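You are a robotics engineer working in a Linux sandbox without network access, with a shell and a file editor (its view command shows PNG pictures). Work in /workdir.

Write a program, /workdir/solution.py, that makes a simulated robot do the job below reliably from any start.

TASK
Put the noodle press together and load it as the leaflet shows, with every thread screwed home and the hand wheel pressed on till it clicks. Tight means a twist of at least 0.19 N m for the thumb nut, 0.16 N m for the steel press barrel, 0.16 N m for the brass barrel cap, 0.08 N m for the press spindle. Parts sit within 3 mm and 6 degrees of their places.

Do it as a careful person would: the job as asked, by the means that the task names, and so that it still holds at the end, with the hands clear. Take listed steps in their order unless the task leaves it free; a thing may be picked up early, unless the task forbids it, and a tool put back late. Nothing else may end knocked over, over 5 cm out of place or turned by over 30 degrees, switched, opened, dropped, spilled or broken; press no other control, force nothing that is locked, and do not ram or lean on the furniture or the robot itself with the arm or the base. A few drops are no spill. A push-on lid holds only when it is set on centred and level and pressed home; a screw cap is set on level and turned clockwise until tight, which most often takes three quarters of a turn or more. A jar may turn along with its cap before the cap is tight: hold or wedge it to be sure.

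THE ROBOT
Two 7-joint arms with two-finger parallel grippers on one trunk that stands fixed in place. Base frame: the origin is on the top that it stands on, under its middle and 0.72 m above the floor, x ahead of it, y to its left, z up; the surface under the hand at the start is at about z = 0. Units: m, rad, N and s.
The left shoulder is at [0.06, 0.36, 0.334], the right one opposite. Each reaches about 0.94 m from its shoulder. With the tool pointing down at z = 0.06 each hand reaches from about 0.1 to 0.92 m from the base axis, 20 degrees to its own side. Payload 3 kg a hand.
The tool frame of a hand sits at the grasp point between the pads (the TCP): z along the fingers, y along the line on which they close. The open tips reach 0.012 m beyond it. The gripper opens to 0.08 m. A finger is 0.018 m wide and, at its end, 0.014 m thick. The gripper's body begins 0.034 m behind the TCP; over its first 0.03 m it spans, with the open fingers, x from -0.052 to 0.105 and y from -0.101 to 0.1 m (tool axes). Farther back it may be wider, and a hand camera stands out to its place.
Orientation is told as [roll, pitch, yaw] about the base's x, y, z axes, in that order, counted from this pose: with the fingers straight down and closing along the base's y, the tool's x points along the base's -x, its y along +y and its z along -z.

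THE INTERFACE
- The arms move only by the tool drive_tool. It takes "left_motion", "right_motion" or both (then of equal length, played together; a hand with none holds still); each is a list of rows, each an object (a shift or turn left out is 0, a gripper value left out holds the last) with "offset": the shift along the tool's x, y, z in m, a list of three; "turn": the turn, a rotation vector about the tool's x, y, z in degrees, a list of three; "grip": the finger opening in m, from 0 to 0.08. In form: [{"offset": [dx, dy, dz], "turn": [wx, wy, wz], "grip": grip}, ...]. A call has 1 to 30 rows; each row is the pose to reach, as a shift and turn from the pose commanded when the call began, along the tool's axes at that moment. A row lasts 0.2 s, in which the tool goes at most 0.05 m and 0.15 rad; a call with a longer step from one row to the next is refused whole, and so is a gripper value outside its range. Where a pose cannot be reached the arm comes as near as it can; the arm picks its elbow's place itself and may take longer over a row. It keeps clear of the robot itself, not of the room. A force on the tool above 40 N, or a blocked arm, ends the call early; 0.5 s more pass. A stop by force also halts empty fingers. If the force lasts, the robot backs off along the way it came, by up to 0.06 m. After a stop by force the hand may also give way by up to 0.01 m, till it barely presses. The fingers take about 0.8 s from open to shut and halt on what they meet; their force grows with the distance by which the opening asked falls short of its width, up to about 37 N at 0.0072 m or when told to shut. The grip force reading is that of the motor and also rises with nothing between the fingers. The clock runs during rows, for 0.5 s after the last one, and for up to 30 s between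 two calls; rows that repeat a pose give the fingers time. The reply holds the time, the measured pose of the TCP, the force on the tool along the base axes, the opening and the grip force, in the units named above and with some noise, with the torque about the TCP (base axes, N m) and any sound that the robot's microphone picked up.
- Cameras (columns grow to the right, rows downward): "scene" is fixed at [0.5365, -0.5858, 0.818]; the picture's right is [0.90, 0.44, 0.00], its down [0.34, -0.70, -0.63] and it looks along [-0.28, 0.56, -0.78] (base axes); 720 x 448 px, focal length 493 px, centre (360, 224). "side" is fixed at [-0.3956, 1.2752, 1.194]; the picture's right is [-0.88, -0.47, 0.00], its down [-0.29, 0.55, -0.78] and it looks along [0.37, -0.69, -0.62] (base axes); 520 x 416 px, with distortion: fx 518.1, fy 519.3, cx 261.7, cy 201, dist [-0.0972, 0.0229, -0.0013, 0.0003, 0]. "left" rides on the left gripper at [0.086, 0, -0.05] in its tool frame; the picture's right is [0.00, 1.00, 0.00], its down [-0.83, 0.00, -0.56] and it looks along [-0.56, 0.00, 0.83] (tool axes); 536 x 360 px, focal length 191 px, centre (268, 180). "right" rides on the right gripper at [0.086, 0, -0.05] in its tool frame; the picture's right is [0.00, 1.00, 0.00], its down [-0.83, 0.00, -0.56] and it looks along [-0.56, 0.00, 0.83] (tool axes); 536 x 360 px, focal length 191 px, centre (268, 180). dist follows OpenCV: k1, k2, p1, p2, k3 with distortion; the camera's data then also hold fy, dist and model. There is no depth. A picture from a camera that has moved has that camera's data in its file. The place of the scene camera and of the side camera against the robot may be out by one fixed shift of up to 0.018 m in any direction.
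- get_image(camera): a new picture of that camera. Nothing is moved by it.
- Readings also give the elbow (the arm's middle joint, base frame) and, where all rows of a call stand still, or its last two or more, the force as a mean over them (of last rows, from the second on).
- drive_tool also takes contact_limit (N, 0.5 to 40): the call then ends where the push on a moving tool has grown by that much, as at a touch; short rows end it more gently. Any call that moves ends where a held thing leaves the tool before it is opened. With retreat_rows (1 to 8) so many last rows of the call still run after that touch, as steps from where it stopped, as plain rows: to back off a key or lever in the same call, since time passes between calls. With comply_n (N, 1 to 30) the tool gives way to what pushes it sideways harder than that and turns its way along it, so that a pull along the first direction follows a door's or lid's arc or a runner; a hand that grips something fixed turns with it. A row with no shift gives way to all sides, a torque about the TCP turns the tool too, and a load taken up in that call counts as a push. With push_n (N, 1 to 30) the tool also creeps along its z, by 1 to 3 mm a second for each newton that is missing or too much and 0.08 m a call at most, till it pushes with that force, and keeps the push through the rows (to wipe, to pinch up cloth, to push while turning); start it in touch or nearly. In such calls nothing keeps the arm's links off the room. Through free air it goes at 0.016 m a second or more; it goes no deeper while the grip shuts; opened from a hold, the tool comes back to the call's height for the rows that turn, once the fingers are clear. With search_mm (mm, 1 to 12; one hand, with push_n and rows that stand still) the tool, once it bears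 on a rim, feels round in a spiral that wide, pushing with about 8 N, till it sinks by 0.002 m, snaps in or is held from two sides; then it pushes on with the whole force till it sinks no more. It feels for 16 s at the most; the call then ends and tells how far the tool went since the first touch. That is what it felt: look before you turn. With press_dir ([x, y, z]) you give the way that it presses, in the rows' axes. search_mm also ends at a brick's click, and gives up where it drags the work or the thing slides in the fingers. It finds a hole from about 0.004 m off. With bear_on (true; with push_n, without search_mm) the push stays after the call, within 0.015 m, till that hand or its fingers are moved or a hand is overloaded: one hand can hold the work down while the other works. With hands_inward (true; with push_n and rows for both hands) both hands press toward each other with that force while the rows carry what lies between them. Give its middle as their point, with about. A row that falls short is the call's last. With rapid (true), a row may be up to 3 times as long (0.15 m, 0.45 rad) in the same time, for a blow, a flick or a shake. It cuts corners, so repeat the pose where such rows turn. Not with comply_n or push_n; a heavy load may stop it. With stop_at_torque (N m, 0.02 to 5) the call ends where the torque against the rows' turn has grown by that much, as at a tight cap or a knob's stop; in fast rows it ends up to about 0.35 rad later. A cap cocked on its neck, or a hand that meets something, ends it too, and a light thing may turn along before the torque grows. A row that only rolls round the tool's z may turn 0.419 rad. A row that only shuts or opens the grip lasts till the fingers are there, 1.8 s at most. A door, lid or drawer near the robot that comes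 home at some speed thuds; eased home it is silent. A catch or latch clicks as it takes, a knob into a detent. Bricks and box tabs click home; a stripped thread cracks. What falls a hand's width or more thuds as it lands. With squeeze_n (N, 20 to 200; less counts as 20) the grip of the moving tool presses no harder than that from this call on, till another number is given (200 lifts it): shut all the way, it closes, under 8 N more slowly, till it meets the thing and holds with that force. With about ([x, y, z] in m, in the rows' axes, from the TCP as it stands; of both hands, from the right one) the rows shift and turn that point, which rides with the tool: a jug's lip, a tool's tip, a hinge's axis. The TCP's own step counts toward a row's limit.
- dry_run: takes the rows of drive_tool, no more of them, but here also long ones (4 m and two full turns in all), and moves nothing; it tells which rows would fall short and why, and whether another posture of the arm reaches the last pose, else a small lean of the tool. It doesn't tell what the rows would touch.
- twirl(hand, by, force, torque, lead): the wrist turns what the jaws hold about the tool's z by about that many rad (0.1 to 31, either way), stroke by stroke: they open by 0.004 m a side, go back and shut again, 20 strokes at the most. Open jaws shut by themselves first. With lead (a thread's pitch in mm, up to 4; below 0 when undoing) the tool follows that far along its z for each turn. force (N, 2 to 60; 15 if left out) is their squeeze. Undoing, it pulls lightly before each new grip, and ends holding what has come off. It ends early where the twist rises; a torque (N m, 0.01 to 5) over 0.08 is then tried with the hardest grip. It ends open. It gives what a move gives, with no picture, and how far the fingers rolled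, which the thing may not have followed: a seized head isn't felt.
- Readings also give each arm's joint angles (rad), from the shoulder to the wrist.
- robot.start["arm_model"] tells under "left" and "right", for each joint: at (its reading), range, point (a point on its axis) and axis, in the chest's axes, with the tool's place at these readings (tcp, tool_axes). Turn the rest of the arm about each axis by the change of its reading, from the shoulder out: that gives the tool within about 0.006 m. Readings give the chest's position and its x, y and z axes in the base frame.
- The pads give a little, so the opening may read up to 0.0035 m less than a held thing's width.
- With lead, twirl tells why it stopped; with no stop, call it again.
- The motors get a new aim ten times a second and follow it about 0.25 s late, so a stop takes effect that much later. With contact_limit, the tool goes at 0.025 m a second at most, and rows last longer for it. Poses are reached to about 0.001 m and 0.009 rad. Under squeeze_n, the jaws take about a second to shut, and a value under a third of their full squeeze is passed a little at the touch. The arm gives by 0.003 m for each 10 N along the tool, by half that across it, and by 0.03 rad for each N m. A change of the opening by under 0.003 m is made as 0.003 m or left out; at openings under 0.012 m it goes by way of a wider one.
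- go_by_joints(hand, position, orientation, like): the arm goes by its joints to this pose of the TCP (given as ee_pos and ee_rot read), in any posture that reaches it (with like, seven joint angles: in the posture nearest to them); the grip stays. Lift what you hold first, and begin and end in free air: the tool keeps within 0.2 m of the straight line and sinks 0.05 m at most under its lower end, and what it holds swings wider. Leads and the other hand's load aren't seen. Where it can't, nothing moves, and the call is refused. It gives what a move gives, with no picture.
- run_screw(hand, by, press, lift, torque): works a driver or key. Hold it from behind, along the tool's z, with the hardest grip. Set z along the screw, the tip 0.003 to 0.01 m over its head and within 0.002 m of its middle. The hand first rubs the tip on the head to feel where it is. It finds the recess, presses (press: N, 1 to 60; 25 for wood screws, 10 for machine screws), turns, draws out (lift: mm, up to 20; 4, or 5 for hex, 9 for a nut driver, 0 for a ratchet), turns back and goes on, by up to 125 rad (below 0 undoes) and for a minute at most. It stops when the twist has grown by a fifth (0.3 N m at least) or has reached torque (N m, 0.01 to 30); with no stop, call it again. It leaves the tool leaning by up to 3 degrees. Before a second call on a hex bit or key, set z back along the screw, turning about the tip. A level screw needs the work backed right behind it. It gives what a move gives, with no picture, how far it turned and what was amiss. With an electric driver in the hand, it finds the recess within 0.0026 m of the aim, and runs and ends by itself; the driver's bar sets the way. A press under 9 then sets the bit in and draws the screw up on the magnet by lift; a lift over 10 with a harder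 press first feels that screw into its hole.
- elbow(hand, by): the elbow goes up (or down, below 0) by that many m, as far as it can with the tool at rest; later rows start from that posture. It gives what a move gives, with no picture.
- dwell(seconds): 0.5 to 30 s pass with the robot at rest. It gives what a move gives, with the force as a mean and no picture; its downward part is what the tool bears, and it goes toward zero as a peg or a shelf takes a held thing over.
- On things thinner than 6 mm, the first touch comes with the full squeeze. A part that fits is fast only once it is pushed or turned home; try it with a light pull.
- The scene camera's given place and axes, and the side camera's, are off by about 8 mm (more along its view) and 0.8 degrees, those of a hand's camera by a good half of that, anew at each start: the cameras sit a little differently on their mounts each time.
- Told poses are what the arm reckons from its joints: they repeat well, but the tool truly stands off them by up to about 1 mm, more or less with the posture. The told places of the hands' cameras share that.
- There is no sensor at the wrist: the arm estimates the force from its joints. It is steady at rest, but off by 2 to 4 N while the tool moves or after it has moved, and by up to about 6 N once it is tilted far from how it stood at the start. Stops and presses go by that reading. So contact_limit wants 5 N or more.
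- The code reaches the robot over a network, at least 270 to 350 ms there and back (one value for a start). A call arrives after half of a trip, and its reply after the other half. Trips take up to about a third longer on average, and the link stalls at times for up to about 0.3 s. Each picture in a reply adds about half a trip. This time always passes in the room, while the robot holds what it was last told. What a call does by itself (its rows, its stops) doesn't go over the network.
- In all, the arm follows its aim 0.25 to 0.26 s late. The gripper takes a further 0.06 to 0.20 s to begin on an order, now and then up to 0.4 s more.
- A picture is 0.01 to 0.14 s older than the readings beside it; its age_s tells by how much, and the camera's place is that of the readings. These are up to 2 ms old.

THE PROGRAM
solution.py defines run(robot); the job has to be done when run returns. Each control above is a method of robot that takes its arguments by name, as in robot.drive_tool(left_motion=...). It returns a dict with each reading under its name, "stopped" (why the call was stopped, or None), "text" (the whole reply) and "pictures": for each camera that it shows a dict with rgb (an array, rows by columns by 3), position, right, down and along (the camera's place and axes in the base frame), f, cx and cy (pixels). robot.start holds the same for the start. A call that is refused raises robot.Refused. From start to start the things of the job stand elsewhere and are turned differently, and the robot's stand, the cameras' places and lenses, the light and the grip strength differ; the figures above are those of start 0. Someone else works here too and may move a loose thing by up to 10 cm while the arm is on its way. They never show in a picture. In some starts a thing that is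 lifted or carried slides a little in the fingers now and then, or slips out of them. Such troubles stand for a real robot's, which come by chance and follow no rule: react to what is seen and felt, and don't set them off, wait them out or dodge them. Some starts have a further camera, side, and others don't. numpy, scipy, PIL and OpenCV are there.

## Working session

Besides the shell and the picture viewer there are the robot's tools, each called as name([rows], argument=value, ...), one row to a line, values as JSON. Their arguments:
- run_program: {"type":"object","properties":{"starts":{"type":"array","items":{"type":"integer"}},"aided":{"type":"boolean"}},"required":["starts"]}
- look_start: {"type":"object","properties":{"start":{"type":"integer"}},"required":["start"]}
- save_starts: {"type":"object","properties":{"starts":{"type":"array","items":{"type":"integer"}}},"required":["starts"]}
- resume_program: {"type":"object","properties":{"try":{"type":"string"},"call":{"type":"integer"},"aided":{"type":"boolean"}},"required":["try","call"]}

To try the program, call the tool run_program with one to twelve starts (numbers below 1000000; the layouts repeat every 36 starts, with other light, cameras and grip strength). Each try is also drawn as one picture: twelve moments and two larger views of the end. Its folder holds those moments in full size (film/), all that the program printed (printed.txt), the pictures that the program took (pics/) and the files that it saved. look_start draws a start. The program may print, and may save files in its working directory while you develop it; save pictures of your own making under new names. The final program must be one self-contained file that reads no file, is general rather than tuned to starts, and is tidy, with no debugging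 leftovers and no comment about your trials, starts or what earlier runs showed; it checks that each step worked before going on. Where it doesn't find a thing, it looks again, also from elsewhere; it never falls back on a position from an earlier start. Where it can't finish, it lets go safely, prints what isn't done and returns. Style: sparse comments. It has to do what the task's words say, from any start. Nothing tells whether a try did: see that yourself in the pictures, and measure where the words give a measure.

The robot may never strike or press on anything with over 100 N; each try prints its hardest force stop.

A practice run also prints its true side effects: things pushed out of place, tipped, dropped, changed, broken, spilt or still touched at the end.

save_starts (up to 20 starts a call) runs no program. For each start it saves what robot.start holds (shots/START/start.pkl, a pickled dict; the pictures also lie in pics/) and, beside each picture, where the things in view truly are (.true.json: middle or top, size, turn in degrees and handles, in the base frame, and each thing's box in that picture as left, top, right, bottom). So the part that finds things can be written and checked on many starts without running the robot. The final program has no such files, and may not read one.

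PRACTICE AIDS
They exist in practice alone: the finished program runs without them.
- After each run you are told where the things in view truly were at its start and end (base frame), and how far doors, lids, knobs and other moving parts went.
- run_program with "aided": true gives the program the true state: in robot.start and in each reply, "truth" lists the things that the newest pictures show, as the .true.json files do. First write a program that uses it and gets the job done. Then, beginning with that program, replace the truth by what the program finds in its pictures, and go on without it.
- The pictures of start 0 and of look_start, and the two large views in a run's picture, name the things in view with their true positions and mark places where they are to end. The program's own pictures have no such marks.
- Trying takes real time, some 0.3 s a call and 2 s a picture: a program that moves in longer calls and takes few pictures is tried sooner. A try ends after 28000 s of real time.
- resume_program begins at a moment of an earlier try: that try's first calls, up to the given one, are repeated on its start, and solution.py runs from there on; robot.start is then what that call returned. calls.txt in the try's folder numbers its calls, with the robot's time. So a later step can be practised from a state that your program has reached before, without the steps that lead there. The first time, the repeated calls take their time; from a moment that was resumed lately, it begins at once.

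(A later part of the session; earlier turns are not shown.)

```bash
cd /workdir; cat dev/find.py
```

```text
def features(view):
    spots, marks = cv2.SIFT_create(1200, contrastThreshold=0.025).detectAndCompute(view.rgb.mean(2).astype(np.uint8), None)
    if len(spots) < 2:
        return np.zeros((2, 2)), np.zeros((2, 128))
    return np.array([spot.pt for spot in spots]) - 0.25, np.sqrt(marks / marks.sum(1, keepdims=True))


def meeting(a, b, here, there):
    """By how many pixels the rays of two views miss each other, and how far from the nearer camera that is."""
    first, second, base = a.rays(here), b.rays(there), b.eye - a.eye
    normal = np.cross(first, second)
    square = (normal ** 2).sum(1) + 1e-9
    depths = [(np.cross(base, ray) * normal).sum(1) / square for ray in (second, first)]
    return a.f * (normal @ base) / np.sqrt(square) / np.hypot(*depths), np.minimum(*depths)


def calibrate(views, lenses):
    """Finds how the cameras sit, from the spots that several views share."""
    pairs = []
    for (a, (here, first)), (b, (there, second)) in combinations([(view, features(view)) for view in views], 2):
        unlike = 1 - first @ second.T
        best, two = unlike.argmin(1), np.sort(unlike, 1)[:, :2]
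        keep = (unlike.argmin(0)[best] == np.arange(len(best))) & (two[:, 0] < 0.65 * two[:, 1])
        here, there = here[keep], there[best[keep]]
        miss, depth = meeting(a, b, here, there)
        keep = (abs(miss) < 20) & (depth > 0.12) & (np.linalg.norm(here - there, axis=1) > 3)
        pairs.append((a, b, here[keep], there[keep]))

    def misses(errors):
        for lens, error in zip(lenses, errors.reshape(-1, 6)):
            lens.error = error * LENS_SPREAD
        return np.concatenate([meeting(*pair)[0] for pair in pairs])

    errors = np.zeros(6 * len(lenses))
    for scale in (8, 4, 2, 1, 0.6, 0.6):
        miss, step = misses(errors), 0 * errors
        slope = np.stack([misses(errors + 1e-3 * e) - miss for e in np.eye(len(errors))], 1) / 1e-3
        for _ in range(5):
            weighted = slope.T / (scale ** 2 + (miss + slope @ step) ** 2)
            step = -np.linalg.solve(weighted @ slope + np.eye(len(errors)), weighted @ miss + errors)
        errors += step
    misses(errors)


class Chart:
    """What several views show of a part of the table, on a grid."""
    CELL, SLICE, BORDER = 0.002, 0.0037, 110

    def __init__(self, views, low, high):
        self.views, self.low = views, np.array(low[:2], float)
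        self.shape = tuple(int(n) for n in (np.array(high[:2]) - self.low) / self.CELL)
        self.fields = {}
        self.weights = [view.sharpness(0.01) for view in views]

    def flat(self, view, image, z):
        """A view's image as it would lie on the level plane at some height."""
        plane = np.array([[0, self.CELL, self.low[0]], [self.CELL, 0, self.low[1]], [0, 0, z]]) - np.outer(view.eye, [0, 0, 1])
        camera = np.array([[view.f, 0, view.centre[0]], [0, view.f, view.centre[1]], [0, 0, 1]])
        return cv2.warpPerspective(image, camera @ view.axes.T @ plane, self.shape[::-1],
                                   flags=cv2.INTER_LINEAR | cv2.WARP_INVERSE_MAP)

    def field(self, level):
        """The edges that the views agree on at one height: cosine and sine of their doubled angles, in 127ths."""
        if level not in self.fields:
            total, weights = np.zeros(self.shape, np.complex64), np.full(self.shape, 0.3, np.float32)
            for view, weight in zip(self.views, self.weights):
                soft, weight, clear = (self.flat(view, x, level * self.SLICE) for x in (view.soft, weight, cv2.magnitude(*cv2.split(view.grain))))
                gy, gx = (cv2.Sobel(soft, cv2.CV_32F, *order) for order in ((1, 0), (0, 1)))
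                way = cv2.transform(gx * gx - gy * gy, np.ones((1, 3))) + 2j * cv2.transform(gx * gy, np.ones((1, 3)))
                total += way * (weight * clear / (abs(way) + 1e-6))
                weights += weight
            self.fields[level] = [np.pad((127 * cv2.GaussianBlur(x / weights, (0, 0), 0.6)).round().astype(np.int8), self.BORDER)
                                  for x in (total.real, total.imag)]
        return self.fields[level]

    def votes(self, thing, turns, stride):
        """How well a thing fits at each place of the grid, and at which of some turns."""
        points, tangents = [], []
        for a in np.arange(6) * np.pi / 3:
            p, t = thing.visible(thing.p + [0.12 * np.cos(a), 0.12 * np.sin(a), 0.3])
            keep = (abs(t[:, 2]) < 0.8) & (p[:, 2] < (0.03 if thing.name == 'leaflet' else 0.07))
            points.append(p[keep] - thing.p * [1, 1, 0]), tangents.append(t[keep])
        picked = np.random.default_rng(0).permutation(sum(map(len, points)))[:140]
        points, tangents = np.vstack(points)[picked], np.vstack(tangents)[picked]
        best = which = np.full(np.zeros(self.shape)[::stride, ::stride].shape, -127.0 * len(points), np.float32)
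        for angle in turns:
            cells = np.round(points @ turn(2, angle).T / [self.CELL, self.CELL, self.SLICE]).astype(int)
            double = (2 * (np.arctan2(tangents[:, 1], tangents[:, 0]) + angle) + np.pi).astype(np.float32)
            score = np.zeros_like(best)
            for (i, j, level), *factors in zip(cells + [self.BORDER, self.BORDER, 0], np.cos(double), np.sin(double)):
                for field, factor in zip(self.field(level), factors):
                    score += np.multiply(field[i:i + self.shape[0]:stride, j:j + self.shape[1]:stride], factor, dtype=np.float32)
            which, best = np.where(score > best, angle, which), np.maximum(score, best)
        return best / (127 * len(points)), which

    def candidates(self, thing):
        """Likely poses of a thing that rests like this one, the best first."""
        turns = TURNS.get(thing.name, np.arange(36) * np.pi / 18 if abs(thing.axis[2]) < 0.99 else [0.0])
        stride = 2 if thing.name in TURNS else 1
        score, angle = self.votes(thing, turns, stride)
        window = np.ones((15, 101) if thing.name == 'leaflet' else (12 // stride + 1,) * 2, np.uint8)
        peaks = np.argwhere((score == cv2.dilate(score, window)) & (score > 0.06))
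        for i, j in sorted(peaks, key=lambda peak: -score[tuple(peak)]):
            p = np.r_[self.low + self.CELL * stride * np.array([i, j]), thing.p[2]]
            yield Thing(thing.name, p, turn(2, angle[i, j]) @ thing.R)

    def find(self, name, known, rests=STANDING, count=1, near=None):
        """The things of a kind that show best, apart from known ones; those far from a given point count for less."""
        def far(thing):
            return 0 if near is None else max(np.linalg.norm(thing.p - near) - 0.45, 0)

        rough = []
        for tilt, z in rests:
            fresh = (x for x in self.candidates(Thing(name, [0, 0, z], turn(1, np.radians(tilt))))
                     if far(x) < 0.2 and not any(other.covers(x) for other in known))
            for thing in islice(fresh, 60 if tilt else 10):
                views = self.views if name == 'leaflet' else facing(thing, self.views, 5)
                others = [x for x in known if np.linalg.norm(x.middle - thing.p) < 0.1 + 0.25 * (x.name == 'leaflet')]
                if name == 'leaflet':
                    slides = np.arange(-0.25, 0.25, 0.002)[:, None] * thing.R[:, 1]
                    thing.p += slides[agreement(thing, views, (), slides, 100).argmax()]
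                if views:
                    rough.append((likeness(thing, views, others) - 2 * far(thing), thing, views, others))
        found = []
        for _, thing, views, others in sorted(rough, key=lambda x: -x[0])[:5 + count]:
            search(thing, views, 0.004, (-0.1, 0, 0.1) if abs(thing.axis[2]) < 0.99 else (0,), others)
            thing.score = likeness(thing, views, others) - 2 * far(thing)
            found.append(thing)
        out = []
        for thing in sorted(found, key=lambda x: -x.score):
            if thing.score > (0.6 if name == 'leaflet' else 0.5) and not any(other.covers(thing) for other in out):
                out.append(thing)
        return out[:count]

    def clutter(self, known):
        """Blocks round whatever else stands on the table: the space through which no view shows bare table."""
        plain = [cv2.erode(view.plain(), np.ones((2, 2))) * (weight > 0) for view, weight in zip(self.views, self.weights)]
        standing, blocks = np.ones(self.shape, np.uint8), []
        for thing in known:
            outline = cv2.convexHull(((thing.cloud()[:, 1::-1] - self.low[::-1]) / self.CELL).astype(np.int32))
            cv2.polylines(cv2.fillConvexPoly(standing, outline, 0), [outline], True, 0, 13)
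        for levels, top in (((0.005, 0.012), 0.035), ((0.022, 0.032, 0.042), 0.1)):
            for z in levels:
                standing &= sum(self.flat(view, mask, z) for view, mask in zip(self.views, plain)) < 0.9
            standing = cv2.morphologyEx(standing, cv2.MORPH_OPEN, np.ones((3, 3), np.uint8))
            for i, j in np.ndindex(*(n // 30 + 1 for n in self.shape)):
                cells = np.argwhere(standing[30 * i:30 * i + 30, 30 * j:30 * j + 30]) + [30 * i, 30 * j]
                if len(cells):
                    blocks.append(prism(np.c_[self.low + self.CELL * cells, np.full(len(cells), top)]))
        return blocks


def facing(thing, views, count):
    """The nearest views that have a thing's middle in sight."""
    middle = thing.middle[None]
    views = [view for view in views if view.shows(middle, 12)[0] and not view.fingers[0].hides(middle, view.eye)[0]]
    return sorted(views, key=lambda view: np.linalg.norm(view.eye - middle))[:count]


def likeness(thing, views, others=()):
    """How well edges and colour match a thing at its pose: about 1 where it is, under a half where it is not."""
    colours = np.vstack([thing.colours(view, others) for view in views])
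    if len(colours) < 5:
        return 0.0
    usual, *tint = LOOKS[thing.name]
    red, green, blue = np.median(colours, 0)
    off = ([red - green, green - blue, (red + green + blue) / 3] - np.array(tint)) / (0.3 * np.abs(tint) + [0.07, 0.1, 0.35])
    return agreement(thing, views, others)[0] / usual * np.exp(-0.15 * (off ** 2).sum())
```

```bash
cd /workdir; sed -n 1,270p dev/job.py
```

```text
# For each part: the height and width at which it is gripped; the heights of its foot above what carries it when it
# first can touch, when it is let go and when it is home; and for a thread its pitch in mm and the twist to give it.
Part = namedtuple('Part', 'title grip width support entry stop home pitch twist', defaults=(0, 0))
PARTS = {
    'dish': Part('catch dish', 0.0285, 0.003, 'base', 0.0132, 0.01, 0.01),
    'leg': Part('leg', 0.057, 0.014, 'base', 0.03, 0.01, 0.01),
    'bridge': Part('bridge', 0.0145, 0.064, 'base', 0.0955, 0.074, 0.074),
    'nut': Part('thumb nut', 0.0145, 0.026, 'bridge', 0.0215, 0.0175, 0.0095, 1.25, 0.28),
    'die': Part('die', 0.0145, 0.044, 'bridge', 0.0195, 0.0175, 0.0095),
    'ring': Part('seal ring', 0.0145, 0.044, 'bridge', 0.0195, 0.018, 0.0178),
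    'barrel': Part('barrel', 0.052, 0.045, 'bridge', 0.0195, 0.0166, 0.012, 1.5, 0.26),
    'dough': Part('dough', 0.034, 0.034, 'barrel', 0.064, 0.045, 0.0065),
    'piston': Part('piston', 0.0265, 0.016, 'barrel', 0.064, 0.052, 0.04),
    'cap': Part('barrel cap', 0.0145, 0.054, 'barrel', 0.064, 0.0583, 0.0542, 1.5, 0.26),
    'spindle': Part('spindle', 0.046, 0.024, 'cap', 0.026, 0.0203, 0.0105, 2.5, 0.13),
    'wheel': Part('hand wheel', 0.0145, 0.053, 'cap', 0.0695, 0.06, 0.0581),
}
STEPS = (('dish', 0), ('leg', -1), ('leg', 1), ('bridge', 0), ('nut', -1), ('nut', 1), ('die', 0), ('ring', 0),
         ('barrel', 0), ('dough', 0), ('piston', 0), ('cap', 0), ('spindle', 0), ('wheel', 0))
SOFT = {'ring': (0.042,), 'dough': (0.035, 0.032)}
LYING = {'spindle': ((80, 0.0056), (97, 0.018))}
CIRCLE = np.arange(24) * np.pi / 12
FLOOR = block([0, 0, 1, 0])
FIXTURES = [block([-1, 0, 0, -0.74]), prism([[-0.112, -0.03, 0.1], [-0.112, 0.03, 0], [0.052, -0.03, 0], [0.052, 0.03, 0]]),
            prism([[x, y, 0.055] for x in (-0.055, 0.035) for y in (-0.045, 0.045)])]
UNSEEN = [block([0, 0, 1, 0.11]), block([0, 0, 1, 0.25], [-0.74, 0, 0.67, -0.318]), block([-1, 0, 0, -0.78])]
SURVEY = ((-0.9, 0.36, 0.24, 0, 0.45), (-0.1, 0.36, 0.24, 0, 0.45), (0.7, 0.36, 0.24, 0, 0.45), (1.3, 0.36, 0.24, 0, 0.45),
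          (1.1, 0.42, 0.24, 3, 0), (0.6, 0.46, 0.26, 3, 0), (-0.2, 0.42, 0.26, 3, 0), (-0.9, 0.42, 0.24, 1.5, 0.2))


class Bench:
    """The robot and what it knows of the table."""

    def __init__(self, robot):
        self.robot, self.last, self.sounds = robot, robot.start, ''
        self.arms = [Arm(self, side) for side in ('left', 'right')]
        self.room, self.things, self.active = UNSEEN, [], None

    def call(self, name, **arguments):
        try:
            self.last = getattr(self.robot, name)(**arguments)
        except self.robot.Refused as refusal:
            raise Setback(f'{name} was refused: {refusal}') from None
        self.sounds += ''.join(line for line in self.last['text'].split('\n') if line.startswith('heard'))
        return self.last

    def ask(self, name, **arguments):
        return getattr(self.robot, name)(**arguments)['text']

    def picture(self, arm):
        return self.robot.get_image(camera=arm.side)['pictures'][arm.side]

    def look(self, arm):
        return View(self.picture(arm), arm.lens, arm.mount, arm.opening)

    def named(self, name):
        return next(thing for thing in self.things if thing.name == name)

    def around(self, thing):
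        return [x for x in self.things if x is not thing and np.linalg.norm(x.middle - thing.middle) < 0.15 + 0.2 * (x.name == 'leaflet')]

    def blocks(self, *skipped):
        skipped += tuple(arm.held for arm in self.arms)
        return np.array(self.room + [b for thing in self.things if thing not in skipped for b in thing.blocks()])

    def park(self, arm):
        if np.linalg.norm(arm.p - arm.poses(PARKED)[0][0]) > 0.01 and not arm.travel(PARKED, [*self.blocks(), FLOOR]):
            raise Setback(f'the {arm.side} arm has no way to its rest')

    def rank(self, arm, options, blocks, opening):
        """(cost, posture, poses) for those lists of poses that the arm can go through with the hand clear."""
        balls, out = hand_balls(opening), []
        for poses in options:
            p, R = (np.array(x) for x in zip(*poses))
            gap = min(hand_gap(p, R, blocks, balls).min(), 4 * hand_gap(p, R, [FLOOR], balls[balls[:, 2] < -0.03]).min() - 0.01)
            q, cost = arm.posture(poses, blocks) if gap > 0.0005 else (None, None)
            if q is not None:
                out.append((cost + 3 * max(0, 1 - gap / 0.02) ** 2 + arm.failures, q, poses))
        return sorted(out, key=lambda option: option[0])

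    def go(self, arm, ranked, grip=None):
        """Takes the hand to the first pose of the best option that proves to be in reach; gives that option's poses."""
        self.park(arm.twin)
        self.active = arm
        for _, q, poses in sorted(ranked, key=lambda option: option[0] + 0.15 * abs(option[1] - arm.q).max())[:8]:
            if arm.travel(q, [*self.blocks(), FLOOR], poses[1:], grip):
                return poses
        arm.failures += 2
        raise Setback(f'the {arm.side} arm found no way')

    def sight(self, arm, rolls=1):
        """Views from where the hand is, and from there with the hand rolled round its own axis."""
        p, R, q = arm.p, arm.R, arm.q
        arm.line(rest=1)
        views, sides, balls = [self.look(arm)], set(), np.vstack([hand_balls(arm.opening), arm.load])
        for angle in (1.6, -1.6, 1.1, -1.1, 0.7, -0.7):
            Q = q + np.linspace(0, -arm.outward * angle, 9)[:, None] * np.eye(7)[6]
            if len(sides) < rolls and (angle > 0) not in sides and arm.low[6] + 0.2 < Q[-1, 6] < arm.high[6] - 0.2 \
                    and arm.gaps(Q, [], arm.twin.q)[0].min() > 0.015 and hand_gap(*arm.poses(Q), [*self.blocks(), FLOOR], balls).min() > 0.008:
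                sides.add(angle > 0)
                arm.roll(angle)
                views.append(self.look(arm))
                arm.roll(-angle)
        arm.move(p, R) if sides else None
        return views

    def survey(self):
        """Views of the whole table from both hands."""
        room, self.room, views = self.room, UNSEEN, []
        for arm in self.arms:
            self.park(arm.twin)
            shots = []
            for swing, radius, z, roll, tilt in SURVEY:
                way = -arm.outward * swing
                pose = arm.shoulder * [1, 1, 0] + [radius * np.cos(way), radius * np.sin(way), z], down(way - arm.outward * roll) @ turn(1, tilt)
                q, _ = arm.posture([pose], self.blocks())
                if q is not None and arm.travel(q, self.blocks(), grip=0.08):
                    arm.line(rest=1)
                    shots.append((self.picture(arm), arm.p, arm.R))
            if arm.mount is None:
                arm.mount, arm.shift, arm.skew = mounting(shots)
                arm.lens.grey = np.median([shot[0]['rgb'][:240:8, ::8] for shot in shots], axis=(0, 1, 2))
            views += [View(shot[0], arm.lens, arm.mount) for shot in shots]
            self.active = arm
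        self.room = room
        return views

    def explore(self):
        """Finds the base plate, the leaflets, the parts and the room that other things take up."""
        for arm in self.arms:
            arm.line(np.r_[min(arm.p[0], 0.58) if arm.p[2] > 0.29 else arm.p[0], arm.p[1], max(arm.p[2], 0.37)])
        for arm in sorted(self.arms, key=lambda arm: -arm.outward * arm.p[1]):
            self.park(arm)
        views, lenses = self.survey(), [arm.lens for arm in self.arms]
        calibrate(views, lenses)
        chart = Chart(views, (-0.08, -0.95), (0.7, 0.95))
        things = chart.find('base', [])
        if not things:
            raise Setback('the base plate was not found')
        base = things[0]
        things += chart.find('leaflet', things, count=4)
        for name in ('rack', 'bridge', 'dish', 'ring', 'cap', 'die', 'nut', 'wheel', 'piston', 'dough', 'barrel', 'spindle'):
            things += chart.find(name, things, LYING.get(name, STANDING), 1 + (name == 'nut'), base.p)
            if name in ('dish', 'barrel'):
                adjust([x for x in things if x.name != 'leaflet'], views, lenses=lenses)
        things += self.legs(things, views)
        chart = Chart(views, (-0.08, base.p[1] - 0.62), (0.7, base.p[1] + 0.62))
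        beyond = [block([0, 0, 1, 0.11], [0, -side, 0, -0.62 - side * base.p[1]]) for side in (-1, 1)]
        self.things, self.room = things, FIXTURES + beyond + chart.clutter(things)

    def legs(self, things, views):
        """The legs that stand in the sockets of the rack."""
        legs = [Thing('leg', rack.at([x, 0, 0.005]), rack.R) for rack in things if rack.name == 'rack' for x in (-0.05, 0, 0.05)]
        for leg in legs:
            leg.score = agreement(leg, facing(leg, views, 6), [x for x in things if x.name == 'rack'])[0]
        return sorted(legs, key=lambda leg: -leg.score)[:2]

    def tune(self, arm):
        """Measures the camera's place on the hand more finely, from close above the base plate."""
        base, views = self.named('base'), []
        options = [[(base.p + z * UP, down(yaw)) for z in (0.15, 0.075)] for yaw in CIRCLE]
        ranked = [(cost + abs(q[6] + 0.8), q, poses) for cost, q, poses in self.rank(arm, options, self.blocks(), 0.08)]
        for pose in self.go(arm, ranked, 0.08):
            arm.move(*pose)
            views += self.sight(arm, 2)
        near = [x for x in self.things if x.name not in ('leaflet', 'spindle') and np.linalg.norm(x.p - base.p) < 0.3]
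        adjust(near, views, [x for x in self.things if x.name in ('leaflet', 'barrel')], (4, 3, 2, 1.5, 1.5), [arm.lens])
        arm.lens.tuned = True

    def refit(self, thing, views, radius=0.004, tips=False):
        """Corrects a thing's pose from views of it; gives its likeness there."""
        others, lying = self.around(thing), abs(thing.axis[2]) < 0.9
        if radius:
            thing.free = ON_TABLE if lying or thing.name in ANGULAR else ON_TABLE[:2]
            search(thing, views, radius, np.arange(-0.4, 0.41, 0.05) if lying else np.arange(-3, 4) * 0.03 if thing.name in ANGULAR else (0,), others)
        free = [np.r_[0.003 * axis, 0, 0, 0] for axis in np.eye(3)[:2]] + [np.r_[0, 0, 0.001 * (len(views) > 1) + 1e-5, 0, 0, 0]]
        free += [np.r_[0, 0, 0, 0.05 * UP]] * (lying or thing.name in ANGULAR)
        free += [np.r_[0, 0, 0, 0.03 * unit(np.cross(thing.axis, UP))]] if lying else [np.r_[0, 0, 0, 0.02 * axis] for axis in np.eye(3)[:2]] * tips
        thing.free = np.array(free)
        adjust([thing], views, others)
        return likeness(thing, views, others)

    def hunt(self, part):
        """Looks for a part round the place where it was last known, and then over the whole table."""
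        known, rests = [x for x in self.things if x is not part], LYING.get(part.name, STANDING)
        racked = part.name == 'leg' and part.axis[2] > 0.9 and part.p[2] < 0.008
        if racked:
            known = [x for x in known if x.name != 'rack' and not (x.name == 'leg' and x.p[2] < 0.008)]
        for wide in (part.p[2] < -1, True):
            views, centre = [], part.middle * [1, 1, 0]
            if wide:
                views, low, high = self.survey(), (-0.08, -0.95), (0.7, 0.95)
            else:
                low, high = centre - 0.2, centre + 0.2
                for way in np.arange(4) * np.pi / 2:
                    options = [[(centre + turn(2, way + aside) @ [-reach, 0, 0.24], down(way + aside) @ turn(1, tilt))]
                               for aside in (-0.5, 0, 0.5) for reach, tilt in ((0.03, 0), (0.1, 0), (0.12, 0.45), (0.2, 0.45))]
                    ranked = self.rank(self.active, options, self.blocks(), 0.08)
                    if ranked:
                        self.go(self.active, ranked, 0.08)
                        views += self.sight(self.active, 0)
            found = Chart(views, low, high).find('rack' if racked else part.name, known, rests, 1, self.named('base').p) if views else []
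            if found and racked:
                rack, legs = self.named('rack'), self.legs(found, views)
                rack.p, rack.R = found[0].p, found[0].R
                for leg, seen in zip([x for x in self.things if x.name == 'leg' and x not in known], legs):
                    leg.p, leg.R = seen.p, seen.R
                return
            if found:
                part.p, part.R = found[0].p, found[0].R
                return
        part.p[2] = -9
        raise Setback('it is nowhere to be seen')


def yaws(name):
    return CIRCLE[::{'leg': 6, 'bridge': 12}.get(name, 1)]


def grasps(part, tilts):
    """The hand's poses round a part, for some tilts about the line on which the fingers close."""
    spec, upright = PARTS[part.name], part.axis[2] > 0.9
    for tilt in tilts:
        lowest = 0.001 + 0.0135 * np.cos(tilt) + 0.011 * abs(np.sin(tilt))
        if upright:
            for yaw in yaws(part.name):
                R = part.R @ down(yaw) @ turn(1, tilt)
                yield part.at([0, 0, max(spec.grip, lowest + 0.012 * (part.name == 'piston'))]) + 0.0425 * R[:, 1] * (part.name == 'dish'), R
        else:
            p = part.at([0, 0, 0.042])
            for flip in (0, np.pi):
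                yield np.r_[p[:2], max(p[2], lowest + 0.0015)], down(np.arctan2(part.axis[1], part.axis[0]) + flip) @ turn(1, tilt)


class Job(Bench):
    """Builds the press, one part after another."""

    def __init__(self, robot):
        super().__init__(robot)
        self.done, self.side = [], 0

    def seat(self, part, height):
        """The part as it would stand over its place in the press."""
        support = self.named(PARTS[part.name].support)
        return Thing(part.name, support.at([self.side * SPAN, 0, height]), turn(2, support.yaw))

    def offset(self, part):
        """How far a part is from its home: sideways, upward and in tilt."""
        home = self.seat(part, PARTS[part.name].home)
        return np.linalg.norm((part.p - home.p)[:2]), part.p[2] - home.p[2], np.arccos(min(part.axis[2], 1))

    def placings(self, arm, part, hold, goal):
        """The ranked ways in which a hand with some hold on a part can bring it to a goal."""
        spec, options, seating = PARTS[part.name], [], goal.p[2] > 0.0075 and goal.axis[2] > 0.9
        for yaw in yaws(part.name) if goal.axis[2] > 0.9 else (0,):
            R = turn(2, yaw) @ goal.R @ hold[1].T
            R = turn(2, np.arctan2(goal.axis[1], goal.axis[0]) - np.arctan2(*(R @ hold[1])[1::-1, 2])) @ R if goal.axis[2] < 0.9 else R
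            p = goal.p - R @ hold[0]
            if -R[2, 2] > (0.99 if seating and part.name != 'spindle' else 0.5):
                options.append([(p + (spec.entry - spec.stop + 0.03 if seating else 0.04) * UP, R), (p + 0.003 * UP, R)])
        return self.rank(arm, options, self.blocks(part), min(spec.width + 0.012, 0.08))

    def takings(self, part, goal, tilts):
        """The arm that can best move a part to a goal, with its ranked grasps."""
        best = np.inf, None, []
        for arm in self.arms:
            onward, ranked = {}, []
            options = [[(p + 0.05 * UP, R), (p, R)] for p, R in grasps(part, tilts)]
```

```bash
cd /workdir; sed -n 270,524p dev/job.py
```

```text
            options = [[(p + 0.05 * UP, R), (p, R)] for p, R in grasps(part, tilts)]
            for cost, q, poses in self.rank(arm, options, self.blocks(part), min(PARTS[part.name].width + 0.018, 0.08)):
                p, R = poses[1]
                hold = R.T @ (part.p - p), R.T @ part.R
                kind = tuple(np.round(hold[1][:, 2], 2))
                if kind not in onward:
                    onward[kind] = min([x[0] for x in self.placings(arm, part, hold, goal)], default=np.inf)
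                ranked += [(cost + onward[kind] + 1.5 * np.arccos(-R[2, 2].clip(-1, 1)), q, poses)] * bool(onward[kind] < np.inf)
            cost = min([x[0] for x in ranked], default=np.inf) + 0.3 * (arm is not self.active)
            best = min(best, (cost, arm, ranked), key=lambda x: x[0])
        return best

    def spots(self, part):
        """Free places on the table from which the part can go straight to its seat, each with the cost of that."""
        base, spec = self.named('base'), PARTS[part.name]
        points = np.array([(x, y, 0.004) for x in np.arange(0.12, 0.5, 0.02) for y in base.p[1] + np.arange(-0.4, 0.41, 0.02)])
        room = clearance(self.blocks(part), points[:, None], np.ptp(part.cloud(), axis=0)[:2].max() / 2)
        worth = np.minimum(room, 0.045) - 0.1 * np.linalg.norm(points - [0.3, base.p[1] / 3, 0], axis=1)
        worth[(room < 0.012) | (np.linalg.norm(points - part.p, axis=1) < 0.05) & (part not in [arm.held for arm in self.arms])] = -1
        for _ in range(6):
            if worth.max() > -1:
                point = points[worth.argmax()] * [1, 1, 0]
                worth[np.linalg.norm(points - point, axis=1) < 0.08] = -1
                (tilt, z), *_ = LYING.get(part.name, STANDING)
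                for yaw in CIRCLE[::3] if tilt else CIRCLE[:12:4] if part.name in ANGULAR else (0,):
                    goal = Thing(part.name, point + z * UP, turn(2, yaw) @ turn(1, np.radians(tilt)))
                    goal.p[:2] -= (goal.middle - point)[:2]
                    kept, part.p, part.R = (part.p, part.R), goal.p, goal.R
                    cost = self.takings(part, self.seat(part, spec.stop), self.tilts(part))[0]
                    part.p, part.R = kept
                    if cost < np.inf:
                        yield cost, goal

    @staticmethod
    def tilts(part):
        return (0,) if part.axis[2] > 0.9 else (0.65, 0.75, 0.85)

    def take(self, part):
        """Picks a part up so that it can go to its seat, or else to a better place on the table."""
        spec = PARTS[part.name]
        self.goal = self.seat(part, spec.stop)
        cost, arm, ranked = self.takings(part, self.goal, self.tilts(part))
        if cost > 7:
            for later, goal in sorted(self.spots(part), key=lambda x: x[0])[:6]:
                way = self.takings(part, goal, (0, 0.3, -0.3, 0.5, 0.7, 0.85))
                if max(way[0], later) + 2 < cost:
                    (_, arm, ranked), cost, self.goal = way, max(way[0], later) + 2, goal
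                if cost < 7:
                    break
        if not ranked:
            raise Setback('no hand can take it where it lies')
        if not arm.lens.tuned and self.goal.p[2] > 0.0075:
            self.tune(arm)
        p, R = self.approach(arm, part, ranked)
        arm.move(p + 0.02 * UP, R)
        if not arm.line(p, R, speed=0.03, contact_limit=9, rest=1):
            if arm.p[2] > p[2] + 0.003:
                arm.line(arm.p + 0.04 * UP)
                raise Setback('the fingers met something on their way down')
            arm.line(arm.p + 0.001 * UP, R)
        for opening in SOFT.get(part.name, (0,)):
            arm.grip(opening, squeeze_n=200)
        if abs(arm.opening - spec.width + 0.001) > (0.0025 if part.name == 'dish' else 0.005):
            arm.grip(min(spec.width + 0.02, 0.08))
            arm.line(arm.p + 0.05 * UP)
            raise Setback('the fingers did not close on it')
        place = arm.R.T @ (part.p - arm.p)
        arm.carry(part, place * [1, part.name == 'dish', 1], arm.R.T @ part.R)
        arm.move(arm.p + 0.045 * UP, speed=0.08)

    def approach(self, arm, part, ranked):
        """Goes above a grasp, measures the part from there and gives the grasp anew."""
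        opening = min(PARTS[part.name].width + 0.018, 0.08)
        p, R = self.go(arm, ranked, opening)[1]
        arm.line(grip=opening)
        before = Thing(part.name, part.p, part.R)
        views = self.sight(arm)
        if self.refit(part, views, 0.006 if part.axis[2] > 0.9 else 0.015) < 0.5:
            part.p, part.R = before.p, before.R
            self.hunt(part)
            raise Setback('it was not where it had been')
        spin = turn(2, np.arctan2(*(part.R @ before.R.T)[1::-1, 0]))
        pivot = before.R.T @ (p - before.p)
        return part.at(pivot) if part.axis[2] < 0.9 else part.p + spin @ (p - before.p), spin @ R

    def feel(self, arm, views):
        """Measures how the held part sits in the fingers; lets the hand forget it if it is gone."""
        part, view = arm.held, views[0]
        x, y, z = view.R.T
        part.p, part.R = view.p + view.R @ arm.hold[0], view.R @ arm.hold[1]
        shifts = grid(x, z, 0.008, 0.0006)
        slide = shifts[(agreement(part, [view], (), shifts) - 8 * np.linalg.norm(shifts, axis=1)).argmax()]
        slid = np.linalg.norm(slide) > 0.0016
        part.p = part.p + slide * slid
        shift, swivel = (0.002, 0.02) if slid else (0.0001, 0.002)
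        free = [np.r_[shift * x, 0, 0, 0], np.r_[shift * z, 0, 0, 0], np.r_[0.0001 * y, 0, 0, 0], np.r_[0, 0, 0, swivel * y]]
        part.free = np.array(free + [np.r_[0, 0, 0, 0.01 * z]] * (part.name in ('bridge', 'dish')) + [np.r_[0, 0, 0, 0.01 * x]] * (part.name == 'dish'))
        adjust([part], [view])
        score = likeness(part, [view])
        if score < 0.3 and (part.name in SOFT or arm.opening < PARTS[part.name].width - 0.004):
            arm.carry(None)
            self.hunt(part)
            raise Setback('it slipped out of the fingers')
        arm.carry(part, view.R.T @ (part.p - view.p), view.R.T @ part.R)
        return score

    def deliver(self, arm):
        """Brings the held part to its goal and lets go of it there."""
        part, spec, seating = arm.held, PARTS[arm.held.name], self.goal.p[2] > 0.0075
        ranked = self.placings(arm, part, arm.hold, self.goal)
        if not ranked:
            for _, self.goal in self.spots(part):
                ranked, seating = self.placings(arm, part, arm.hold, self.goal), False
                if ranked:
                    break
        _, R = self.go(arm, ranked)[1]
        views, wanted = self.sight(arm, int(seating)), R @ arm.hold[1]
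        self.feel(arm, views)
        if not seating:
            R = wanted @ arm.hold[1].T
            p = self.goal.p - R @ arm.hold[0]
            arm.move(p + 0.006 * UP, R, speed=0.08)
            arm.line(p - 0.001 * UP, R, speed=0.01, contact_limit=6, rest=1)
            return self.release(arm)
        support, before = self.named(spec.support), self.seat(part, 0).yaw
        part.p = part.p + UP
        self.refit(support, views, 0.003)
        R = turn(2, self.seat(part, 0).yaw - before) @ wanted @ arm.hold[1].T
        self.insert(arm, self.seat(part, spec.stop).p - R @ arm.hold[0], R)

    def insert(self, arm, p, R):
        """Lowers the held part into its seat, trying beside the aim where it catches on the rim."""
        part, spec = arm.held, PARTS[arm.held.name]
        depth, along = spec.entry - spec.stop, unit(np.cross(R[:, 1], UP))
        rings = [(0, 0)] + [(r, a) for r, angles in ((1, (0, 6, 3, 9)), (1.9, (0, 6, 2, 8, 4, 10)), (2.9, (0, 6, 3, 9))) for a in angles]
        for radius, angle in rings:
            aim = p + radius / 1000 * turn(2, angle * np.pi / 6) @ along
            arm.move(aim + (depth + 0.003) * UP, R, speed=0.06, rest=1)
            arm.line(aim - 0.001 * UP * (part.name not in SOFT), R, speed=0.01, contact_limit=6, rest=1)
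            if arm.p[2] - p[2] < min(0.55 * depth, 0.003):
                break
            arm.line(np.r_[arm.p[:2], p[2] + depth + 0.003], R, speed=0.04)
        else:
            arm.line(arm.p + 0.03 * UP)
            raise Setback('it would not go in')
        if part.name == 'wheel':
            self.press(arm)
        self.release(arm)

    def press(self, arm):
        for force in (14, 22, 30):
            if 'snap' not in self.sounds and 'click' not in self.sounds:
                arm.play([{}] * 10, push_n=force)
        self.fast = 'snap' in self.sounds or 'click' in self.sounds

    def release(self, arm):
        part = arm.held
        part.p, part.R = arm.p + arm.R @ arm.hold[0], arm.R @ arm.hold[1]
        arm.carry(None)
        arm.grip(min(arm.opening + 0.012, 0.08))
        self.inspect(arm, part)

    def inspect(self, arm, part):
        """Draws the hand back and measures where the part has come to rest."""
        spec, seated = PARTS[part.name], part.p[2] > 0.0075 and part.axis[2] > 0.9
        arm.line(arm.p - 0.03 * arm.R[:, 2], speed=0.08)
        arm.line(arm.p + (0.06 if part.name == 'dough' else 0.025) * UP, grip=0.08 if part.name != 'dish' else 0.03)
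        views = self.sight(arm)
        if seated:
            support = self.named(spec.support)
            self.refit(support, views, 0)
            seat = self.seat(part, spec.home)
            part.p, part.R = seat.p, turn(2, part.yaw)
            heights = np.arange(-0.002, spec.entry - spec.home + 0.003, 0.0005)[:, None] * UP
            part.p = part.p + heights[agreement(part, views, self.around(part), heights).argmax()]
        if self.refit(part, views, 0 if seated else 0.006 if part.axis[2] > 0.9 else 0.02, seated) < 0.4:
            self.hunt(part)

    def fasten(self, part):
        """Takes a part that sits on its thread or peg from above, and screws or presses it down."""
        spec, ranked = PARTS[part.name], {}
        part.R = turn(2, part.yaw)
        options = [[(p + 0.055 * UP, R), (p + 0.001 * UP, R)] for p, R in grasps(part, (0,))]
        for arm in sorted(self.arms, key=lambda arm: arm is not self.active):
            ranked[arm] = self.rank(arm, options, self.blocks(part), spec.width + 0.012)
        arm = min(ranked, key=lambda arm: (ranked[arm][0][0] if ranked[arm] else np.inf) + 2 * (arm is not self.active))
        p, R = part.at([0, 0, spec.grip + 0.001]), arm.R
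        if arm is not self.active or R[2, 2] > -0.998 or np.linalg.norm((arm.p - p)[:2]) > 0.01:
            p, R = self.approach(arm, part, ranked[arm])
        R = down(np.arctan2(-R[1, 0], -R[0, 0]))
        arm.move(p + 0.025 * UP, R, grip=min(spec.width + 0.012, 0.08), rest=3)
        arm.line(p, R, speed=0.03, contact_limit=9, rest=1)
        if part.name == 'wheel':
            arm.grip(0, squeeze_n=200)
            self.press(arm)
            arm.grip(spec.width + 0.012)
        else:
            turns = self.offset(part)[1] / spec.pitch * 2000 * np.pi
            reply = self.call('twirl', hand=arm.side, by=float(np.clip(turns + 6, 6, 31)), force=15, torque=spec.twist, lead=spec.pitch)
            self.tight = self.tight + 1 if 'torque asked for' in (reply['stopped'] or '') else 0
            self.fast = self.tight > 1
        self.inspect(arm, part)

    def build(self, name, side):
        """Works at one part until it is home; tells whether it is."""
        spec, self.side, self.sounds, self.tight = PARTS[name], side, '', 0
        self.fast = not spec.pitch and name != 'wheel'
        loose = [x for x in self.things if x.name == name and x not in self.done] or [Thing(name, -9 * UP)]
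        part, setbacks = min(loose, key=lambda x: np.linalg.norm(x.p - self.seat(x, 0).p)), 0
        self.things += [part] * (part not in self.things)
        for arm in self.arms:
            arm.failures = 0
        for _ in range(30):
            try:
                aside, above, tilt = self.offset(part)
                if self.active.held:
                    self.deliver(self.active)
                elif part.p[2] < -1:
                    self.hunt(part)
                elif aside < 0.0025 and tilt < 0.09 and abs(above) < 0.002 and self.fast:
                    self.done.append(part)
                    return True
                elif aside < 0.0025 and tilt < 0.12 and -0.003 < above < spec.stop - spec.home + 0.002 and not self.fast:
                    self.fasten(part)
                else:
                    self.take(part)
            except Setback as setback:
                print(f'{spec.title}: {setback}')
                setbacks += 1
                if setbacks > 7:
                    break
        return False

    def finish(self):
        """Sets down whatever is still held and takes both hands away."""
        for arm in sorted(self.arms, key=lambda arm: arm is not self.active):
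            try:
                if arm.held:
                    self.goal = Thing(arm.held.name, -9 * UP)
                    self.deliver(arm)
                self.park(arm)
            except Setback as setback:
                print(setback)


def run(robot):
    job, steps = Job(robot), list(STEPS)
    try:
        job.explore()
        while steps and job.build(*steps[0]):
            steps.pop(0)
    except Setback as setback:
        print(setback)
    job.finish()
    print('not done: ' + ', '.join(PARTS[name].title for name, _ in steps) if steps else 'the press is built and loaded')
```

```bash
cd /workdir; cat tmp/dv.py; echo -----; cat tmp/u6.py; echo -----; cat tmp/mock.py; echo ------; cat tmp/q4.py; echo -----
```

```text
import sys,pickle,os,glob,json
os.chdir('/workdir')
for f in ('kin','motion','vision','shapes','find'):
    if os.path.exists(f'dev/{f}.py'): exec(open(f'dev/{f}.py').read())
from PIL import Image
np.set_printoptions(precision=2,suppress=True,linewidth=170)
def mount_of(start,h):
    pic=start['pictures'][h]; R=Rotation.from_euler('xyz',start[h+'_ee_rot']).as_matrix()@DOWN
    return R.T@(pic['position']-start[h+'_ee_pos']), R.T@Rotation.from_matrix(np.stack([pic[k] for k in('right','down','along')],1)).as_matrix()
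def load(run,s):
    start=pickle.load(open(f'shots/{s%36}/start.pkl','rb')); S=pickle.load(open(run+'/shots.pkl','rb'))
    lens={h:Lens() for h in('left','right','scene')}
    V=[View(x['pic'],lens[x['cam']],mount_of(start,x['cam']) if x['cam']!='scene' else None,x['last'].get(x['cam']+'_opening',0.08)) for x in S]
    for v,x in zip(V,S): v.tag=x['tag']; v.cam=x['cam']
    return V,lens
def draw(v,things,zoom=3,size=(160,140),centre=None,others=(),label=''):
    c=v.project(things[0].p+[0,0,0.01]) if centre is None else np.array(centre,float)
    o=np.round(c-np.array(size)/2)
    M=np.array([[zoom,0,(0.5-o[0])*zoom-0.5],[0,zoom,(0.5-o[1])*zoom-0.5]],float)
    im=cv2.warpAffine(v.rgb.astype(np.uint8),M,(int(size[0]*zoom),int(size[1]*zoom)),flags=cv2.INTER_CUBIC)
    for t in things:
        P,n=t.outline(v,[x for x in others if x is not t])
        for u in v.project(P): cv2.circle(im,tuple(np.round((M@np.r_[u,1])*16).astype(int)),14,(255,0,255),-1,cv2.LINE_AA,4)
    cv2.putText(im,label,(3,15),0,0.5,(255,255,0))
    return im
def sheet(ims,cols=3,out='tmp/a.png'):
    ims=list(ims)
    while len(ims)%cols: ims.append(ims[0]*0)
    Image.fromarray(np.vstack([np.hstack(ims[i:i+cols]) for i in range(0,len(ims),cols)])).save(out)
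def measure(items,views,lenses=(),reaches=(3,2,2,1.5,1.5,1.2),sig=1.5):
    """items: (thing, builder, dims dict name->value (free ones in list), views)"""
    for reach in reaches:
        sizes=[len(t.free)+len(fr) for t,b,d,fr,vs in items]+[7]*len(lenses)+[3]*len(views)
        sl=[slice(e-s,e) for s,e in zip(sizes,np.cumsum(sizes))]; N=sum(sizes)
        A=[];B=[];W=[]
        for (t,b,d,fr,vs),s in zip(items,sl):
            t.shape=b(**d)
            for v in vs:
                f=pulls(t,v,getattr(t,'occ',()),reach)
                if f is None: continue
                P,o,w,lev=f; row=np.zeros((len(P),N))
                row[:,s.start:s.start+len(t.free)]=np.c_[lev,np.cross(P-t.p,lev)]@t.free.T
                eye=(v.eye-t.p)@t.R
                allp=lambda sh: t.at(np.vstack([x.edges(eye)[0] for x in sh]))
                P0=allp(t.shape); idx=np.linalg.norm(P[:,None]-P0,axis=2).argmin(1)
                for k,name in enumerate(fr):
                    P1=allp(b(**{**d,name:d[name]+1e-5}))
                    if len(P1)==len(P0): row[:,s.start+len(t.free)+k]=((P1-P0)[idx]*lev).sum(1)/1e-5*sig
                if v.lens in lenses:
                    row[:,sl[len(items)+lenses.index(v.lens)]]=v.lens_levers(P,lev)*LENS_SPREAD
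                row[:,sl[len(items)+len(lenses)+views.index(v)]]=-lev*2e-4
                A.append(row);B.append(o);W.append(w)
        A=np.vstack(A);B=np.concatenate(B);W=np.concatenate(W); st=np.zeros(N)
        for _ in range(6):
            Wt=A.T*W/(1+((A@st-B)/(0.3*reach))**2); st=np.linalg.solve(Wt@A+np.eye(N)*2,Wt@B-2*np.r_[np.zeros(N-3*len(views)),np.concatenate([getattr(v,'slip',np.zeros(3))/2e-4 for v in views])])
        for (t,b,d,fr,vs),s in zip(items,sl):
            t.moved(st[s][:len(t.free)]@t.free)
            for k,name in enumerate(fr): d[name]+=st[s][len(t.free)+k]*sig
            t.shape=b(**d)
        for s,l in zip(sl[len(items):],lenses): l.error=l.error+st[s]*LENS_SPREAD
        for s,v in zip(sl[len(items)+len(lenses):],views): v.told=v.told+st[s]*2e-4; v.slip=getattr(v,'slip',0)+st[s]*2e-4
    print('median residual',np.median(abs(A@st-B)))
    for t,b,d,fr,vs in items: print(t.name,t.p*1000,'yaw %.1f'%np.degrees(t.yaw),{k:round(float(x),1) for k,x in d.items()})
    for l in lenses: print('lens',l.error*1000)
NAMES={'press leg':'leg','green catch dish':'dish','blue press bridge':'bridge','pierced brass die':'die','red seal ring':'ring','rice dough plug':'dough','wooden piston':'piston','thumb nut':'nut','steel press barrel':'barrel','brass barrel cap':'cap','press spindle':'spindle','black hand wheel':'wheel','leg rack':'rack'}
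TT=pickle.load(open('tmp/T.pkl','rb'))
def truth(s):
    out=[]
    for k,n in NAMES.items():
        for st,t in TT[k]:
            if st==s%36:
                x=Thing(n,[*t['centre'][:2],0.005*(n=='leg')],turn(2,np.radians(t['yaw']))); x.raw=t; out.append(x)
    return out
def run_of(s): return glob.glob(f'runs/01[289]_start{s}')[0]
def survey(run):
    S=pickle.load(open(run+'/shots.pkl','rb')); lens={h:Lens() for h in('left','right')}; V=[]
    for h in lens:
        shots=[(x['pic'],np.array(x['last'][h+'_ee_pos']),Rotation.from_euler('xyz',x['last'][h+'_ee_rot']).as_matrix()@DOWN) for x in S if x['cam']==h]
        m=lens[h].m=mounting(shots)
        V+=[View(x[0],lens[h],m[0],0.08) for x in shots]
        lens[h].grey=np.median([x[0]['rgb'][:240:8,::8] for x in shots],axis=(0,1,2))
    f=run+'/cal.pkl'
    try:
        for l,e in zip(lens.values(),pickle.load(open('tmp/cal_%s.pkl'%run.split('/')[1],'rb'))): l.error=e
    except FileNotFoundError:
        calibrate(V,list(lens.values())); pickle.dump([l.error for l in lens.values()],open('tmp/cal_%s.pkl'%run.split('/')[1],'wb'))
    return V,lens
-----
exec(open('/workdir/tmp/dv.py').read())
import time
for s in eval(sys.argv[1]):
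    V,lens=survey(run_of(s)); t0=time.time(); C=Chart(V,(-0.08,-0.95),(0.7,0.95)); T=truth(s); known=[]; line=[]
    for n,c in (('base',1),('leaflet',4),('rack',1),('bridge',1),('dish',1),('ring',1),('cap',1),('die',1),('nut',2),('wheel',1),('piston',1),('dough',1),('barrel',1),('spindle',1)):
        F=C.find(n,known,[(80,.0056),(97,.018)] if n=='spindle' else [(0,0)],c+(n!='leaflet'),known[0].p if known and n!='leaflet' else None)
        known+=F[:c]
        bad=[f for f in F[:c] if n not in('base','leaflet','rack') and min(np.linalg.norm((x.p-f.middle)[:2]) for x in T if x.name==n)>0.006]
        if n=='leaflet': line.append('leaf '+' '.join('%.2f'%(f.score) for f in F)); known=[k for k in known if k.score>0.6]
        elif bad or len(F)<c or F[c-1].score<0.7 or (len(F)>c and F[c].score>0.75*F[c-1].score) or n=='spindle': line.append(n+' BAD'*bool(bad or len(F)<c)+' '+' '.join('%.2f(%d,%d)'%(f.score,*f.p[:2]*100) for f in F))
    t1=time.time(); B=C.clutter(known)
    print(s,'%.0f+%.0fs'%(t1-t0,time.time()-t1),len(B),'base',(known[0].p[:2]*100).round(),' | '.join(line),flush=True)
    pickle.dump(([(k.name,k.p,k.R) for k in known],B),open(f'tmp/world{s}.pkl','wb'))
-----
# kinematic stand-in robot for offline smoke tests
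import copy
class Mock:
    class Refused(Exception): pass
    def __init__(s,start):
        s.start=start; s.r={k:v for k,v in start.items() if k!='pictures'}; s.ch={h:Chain(h,start) for h in('left','right')}; s.r['text']=''; s.r['stopped']=None; s.rows=0
    def pose(s,h): return np.array(s.r[h+'_ee_pos']),Rotation.from_euler('xyz',s.r[h+'_ee_rot']).as_matrix()@DOWN
    def follow(s,h,rows,check):
        p0,R0=s.pose(h); q=np.array(s.r[h+'_joint angles']); pp,RR=p0,R0; out=None
        for row in rows:
            p=p0+R0@np.array(row.get('offset',[0,0,0.])); R=R0@Rotation.from_rotvec(row.get('turn',[0,0,0]),degrees=True).as_matrix()
            if check: assert np.linalg.norm(p-pp)<=0.05 and angle_between(R,RR)<=0.15,(np.linalg.norm(p-pp),angle_between(R,RR))
            if np.linalg.norm(p-pp)>1e-6 or angle_between(R,RR)>1e-5:
                Q=s.ch[h].solve(p,R)
                if not len(Q): return out,False
                c=np.linalg.norm(Q-q,axis=1)+0.3*(abs(Q[:,2])+0.5*abs(Q[:,4])); 
                if abs(Q[c.argmin()]-q).max()>1.0: return out,False
                q=Q[c.argmin()]
            pp,RR=p,R; out=p,R,q
        return out,True
    def dry_run(s,left_motion=None,right_motion=None):
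        h='left' if left_motion else 'right'
        return dict(text='every row is in reach' if s.follow(h,left_motion or right_motion,False)[1] else 'short')
    def drive_tool(s,left_motion=None,right_motion=None,**k):
        h='left' if left_motion else 'right'; rows=left_motion or right_motion; assert len(rows)<=30
        out,ok=s.follow(h,rows,True); s.r=dict(s.r); s.r['t']+=0.2*len(rows)+0.85
        if out: s.r[h+'_ee_pos']=out[0]; s.r[h+'_ee_rot']=Rotation.from_matrix(out[1]@DOWN).as_euler('xyz'); s.r[h+'_joint angles']=out[2]
        if 'grip' in rows[-1]: s.r[h+'_opening']=max(rows[-1]['grip'],0.024)
        s.r['text']='' if ok else 'mock fell short'
        return s.r
    def twirl(s,**k): return dict(s.r,stopped='torque')
    def get_image(s,camera):
        pic=dict(s.start['pictures'][camera]); p,R=s.pose(camera); R0=Rotation.from_euler('xyz',s.start[camera+'_ee_rot']).as_matrix()@DOWN
        pic['position']=p+R@R0.T@(np.array(pic['position'])-s.start[camera+'_ee_pos'])
        for k in('right','down','along'): pic[k]=R@R0.T@np.array(pic[k])
        pic['rgb']=pic['rgb']*0+100
        return dict(pictures={camera:pic})
------
import os,sys; os.chdir('/workdir/tmp')
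exec(open('/workdir/solution.py').read()); exec(open('/workdir/tmp/mock.py').read())
for s in sys.argv[1:]:
    st=pickle.load(open(f'/workdir/shots/{s}/start.pkl','rb'))
    t=time.time(); run(Mock(st)); print(time.time()-t)
-----
```

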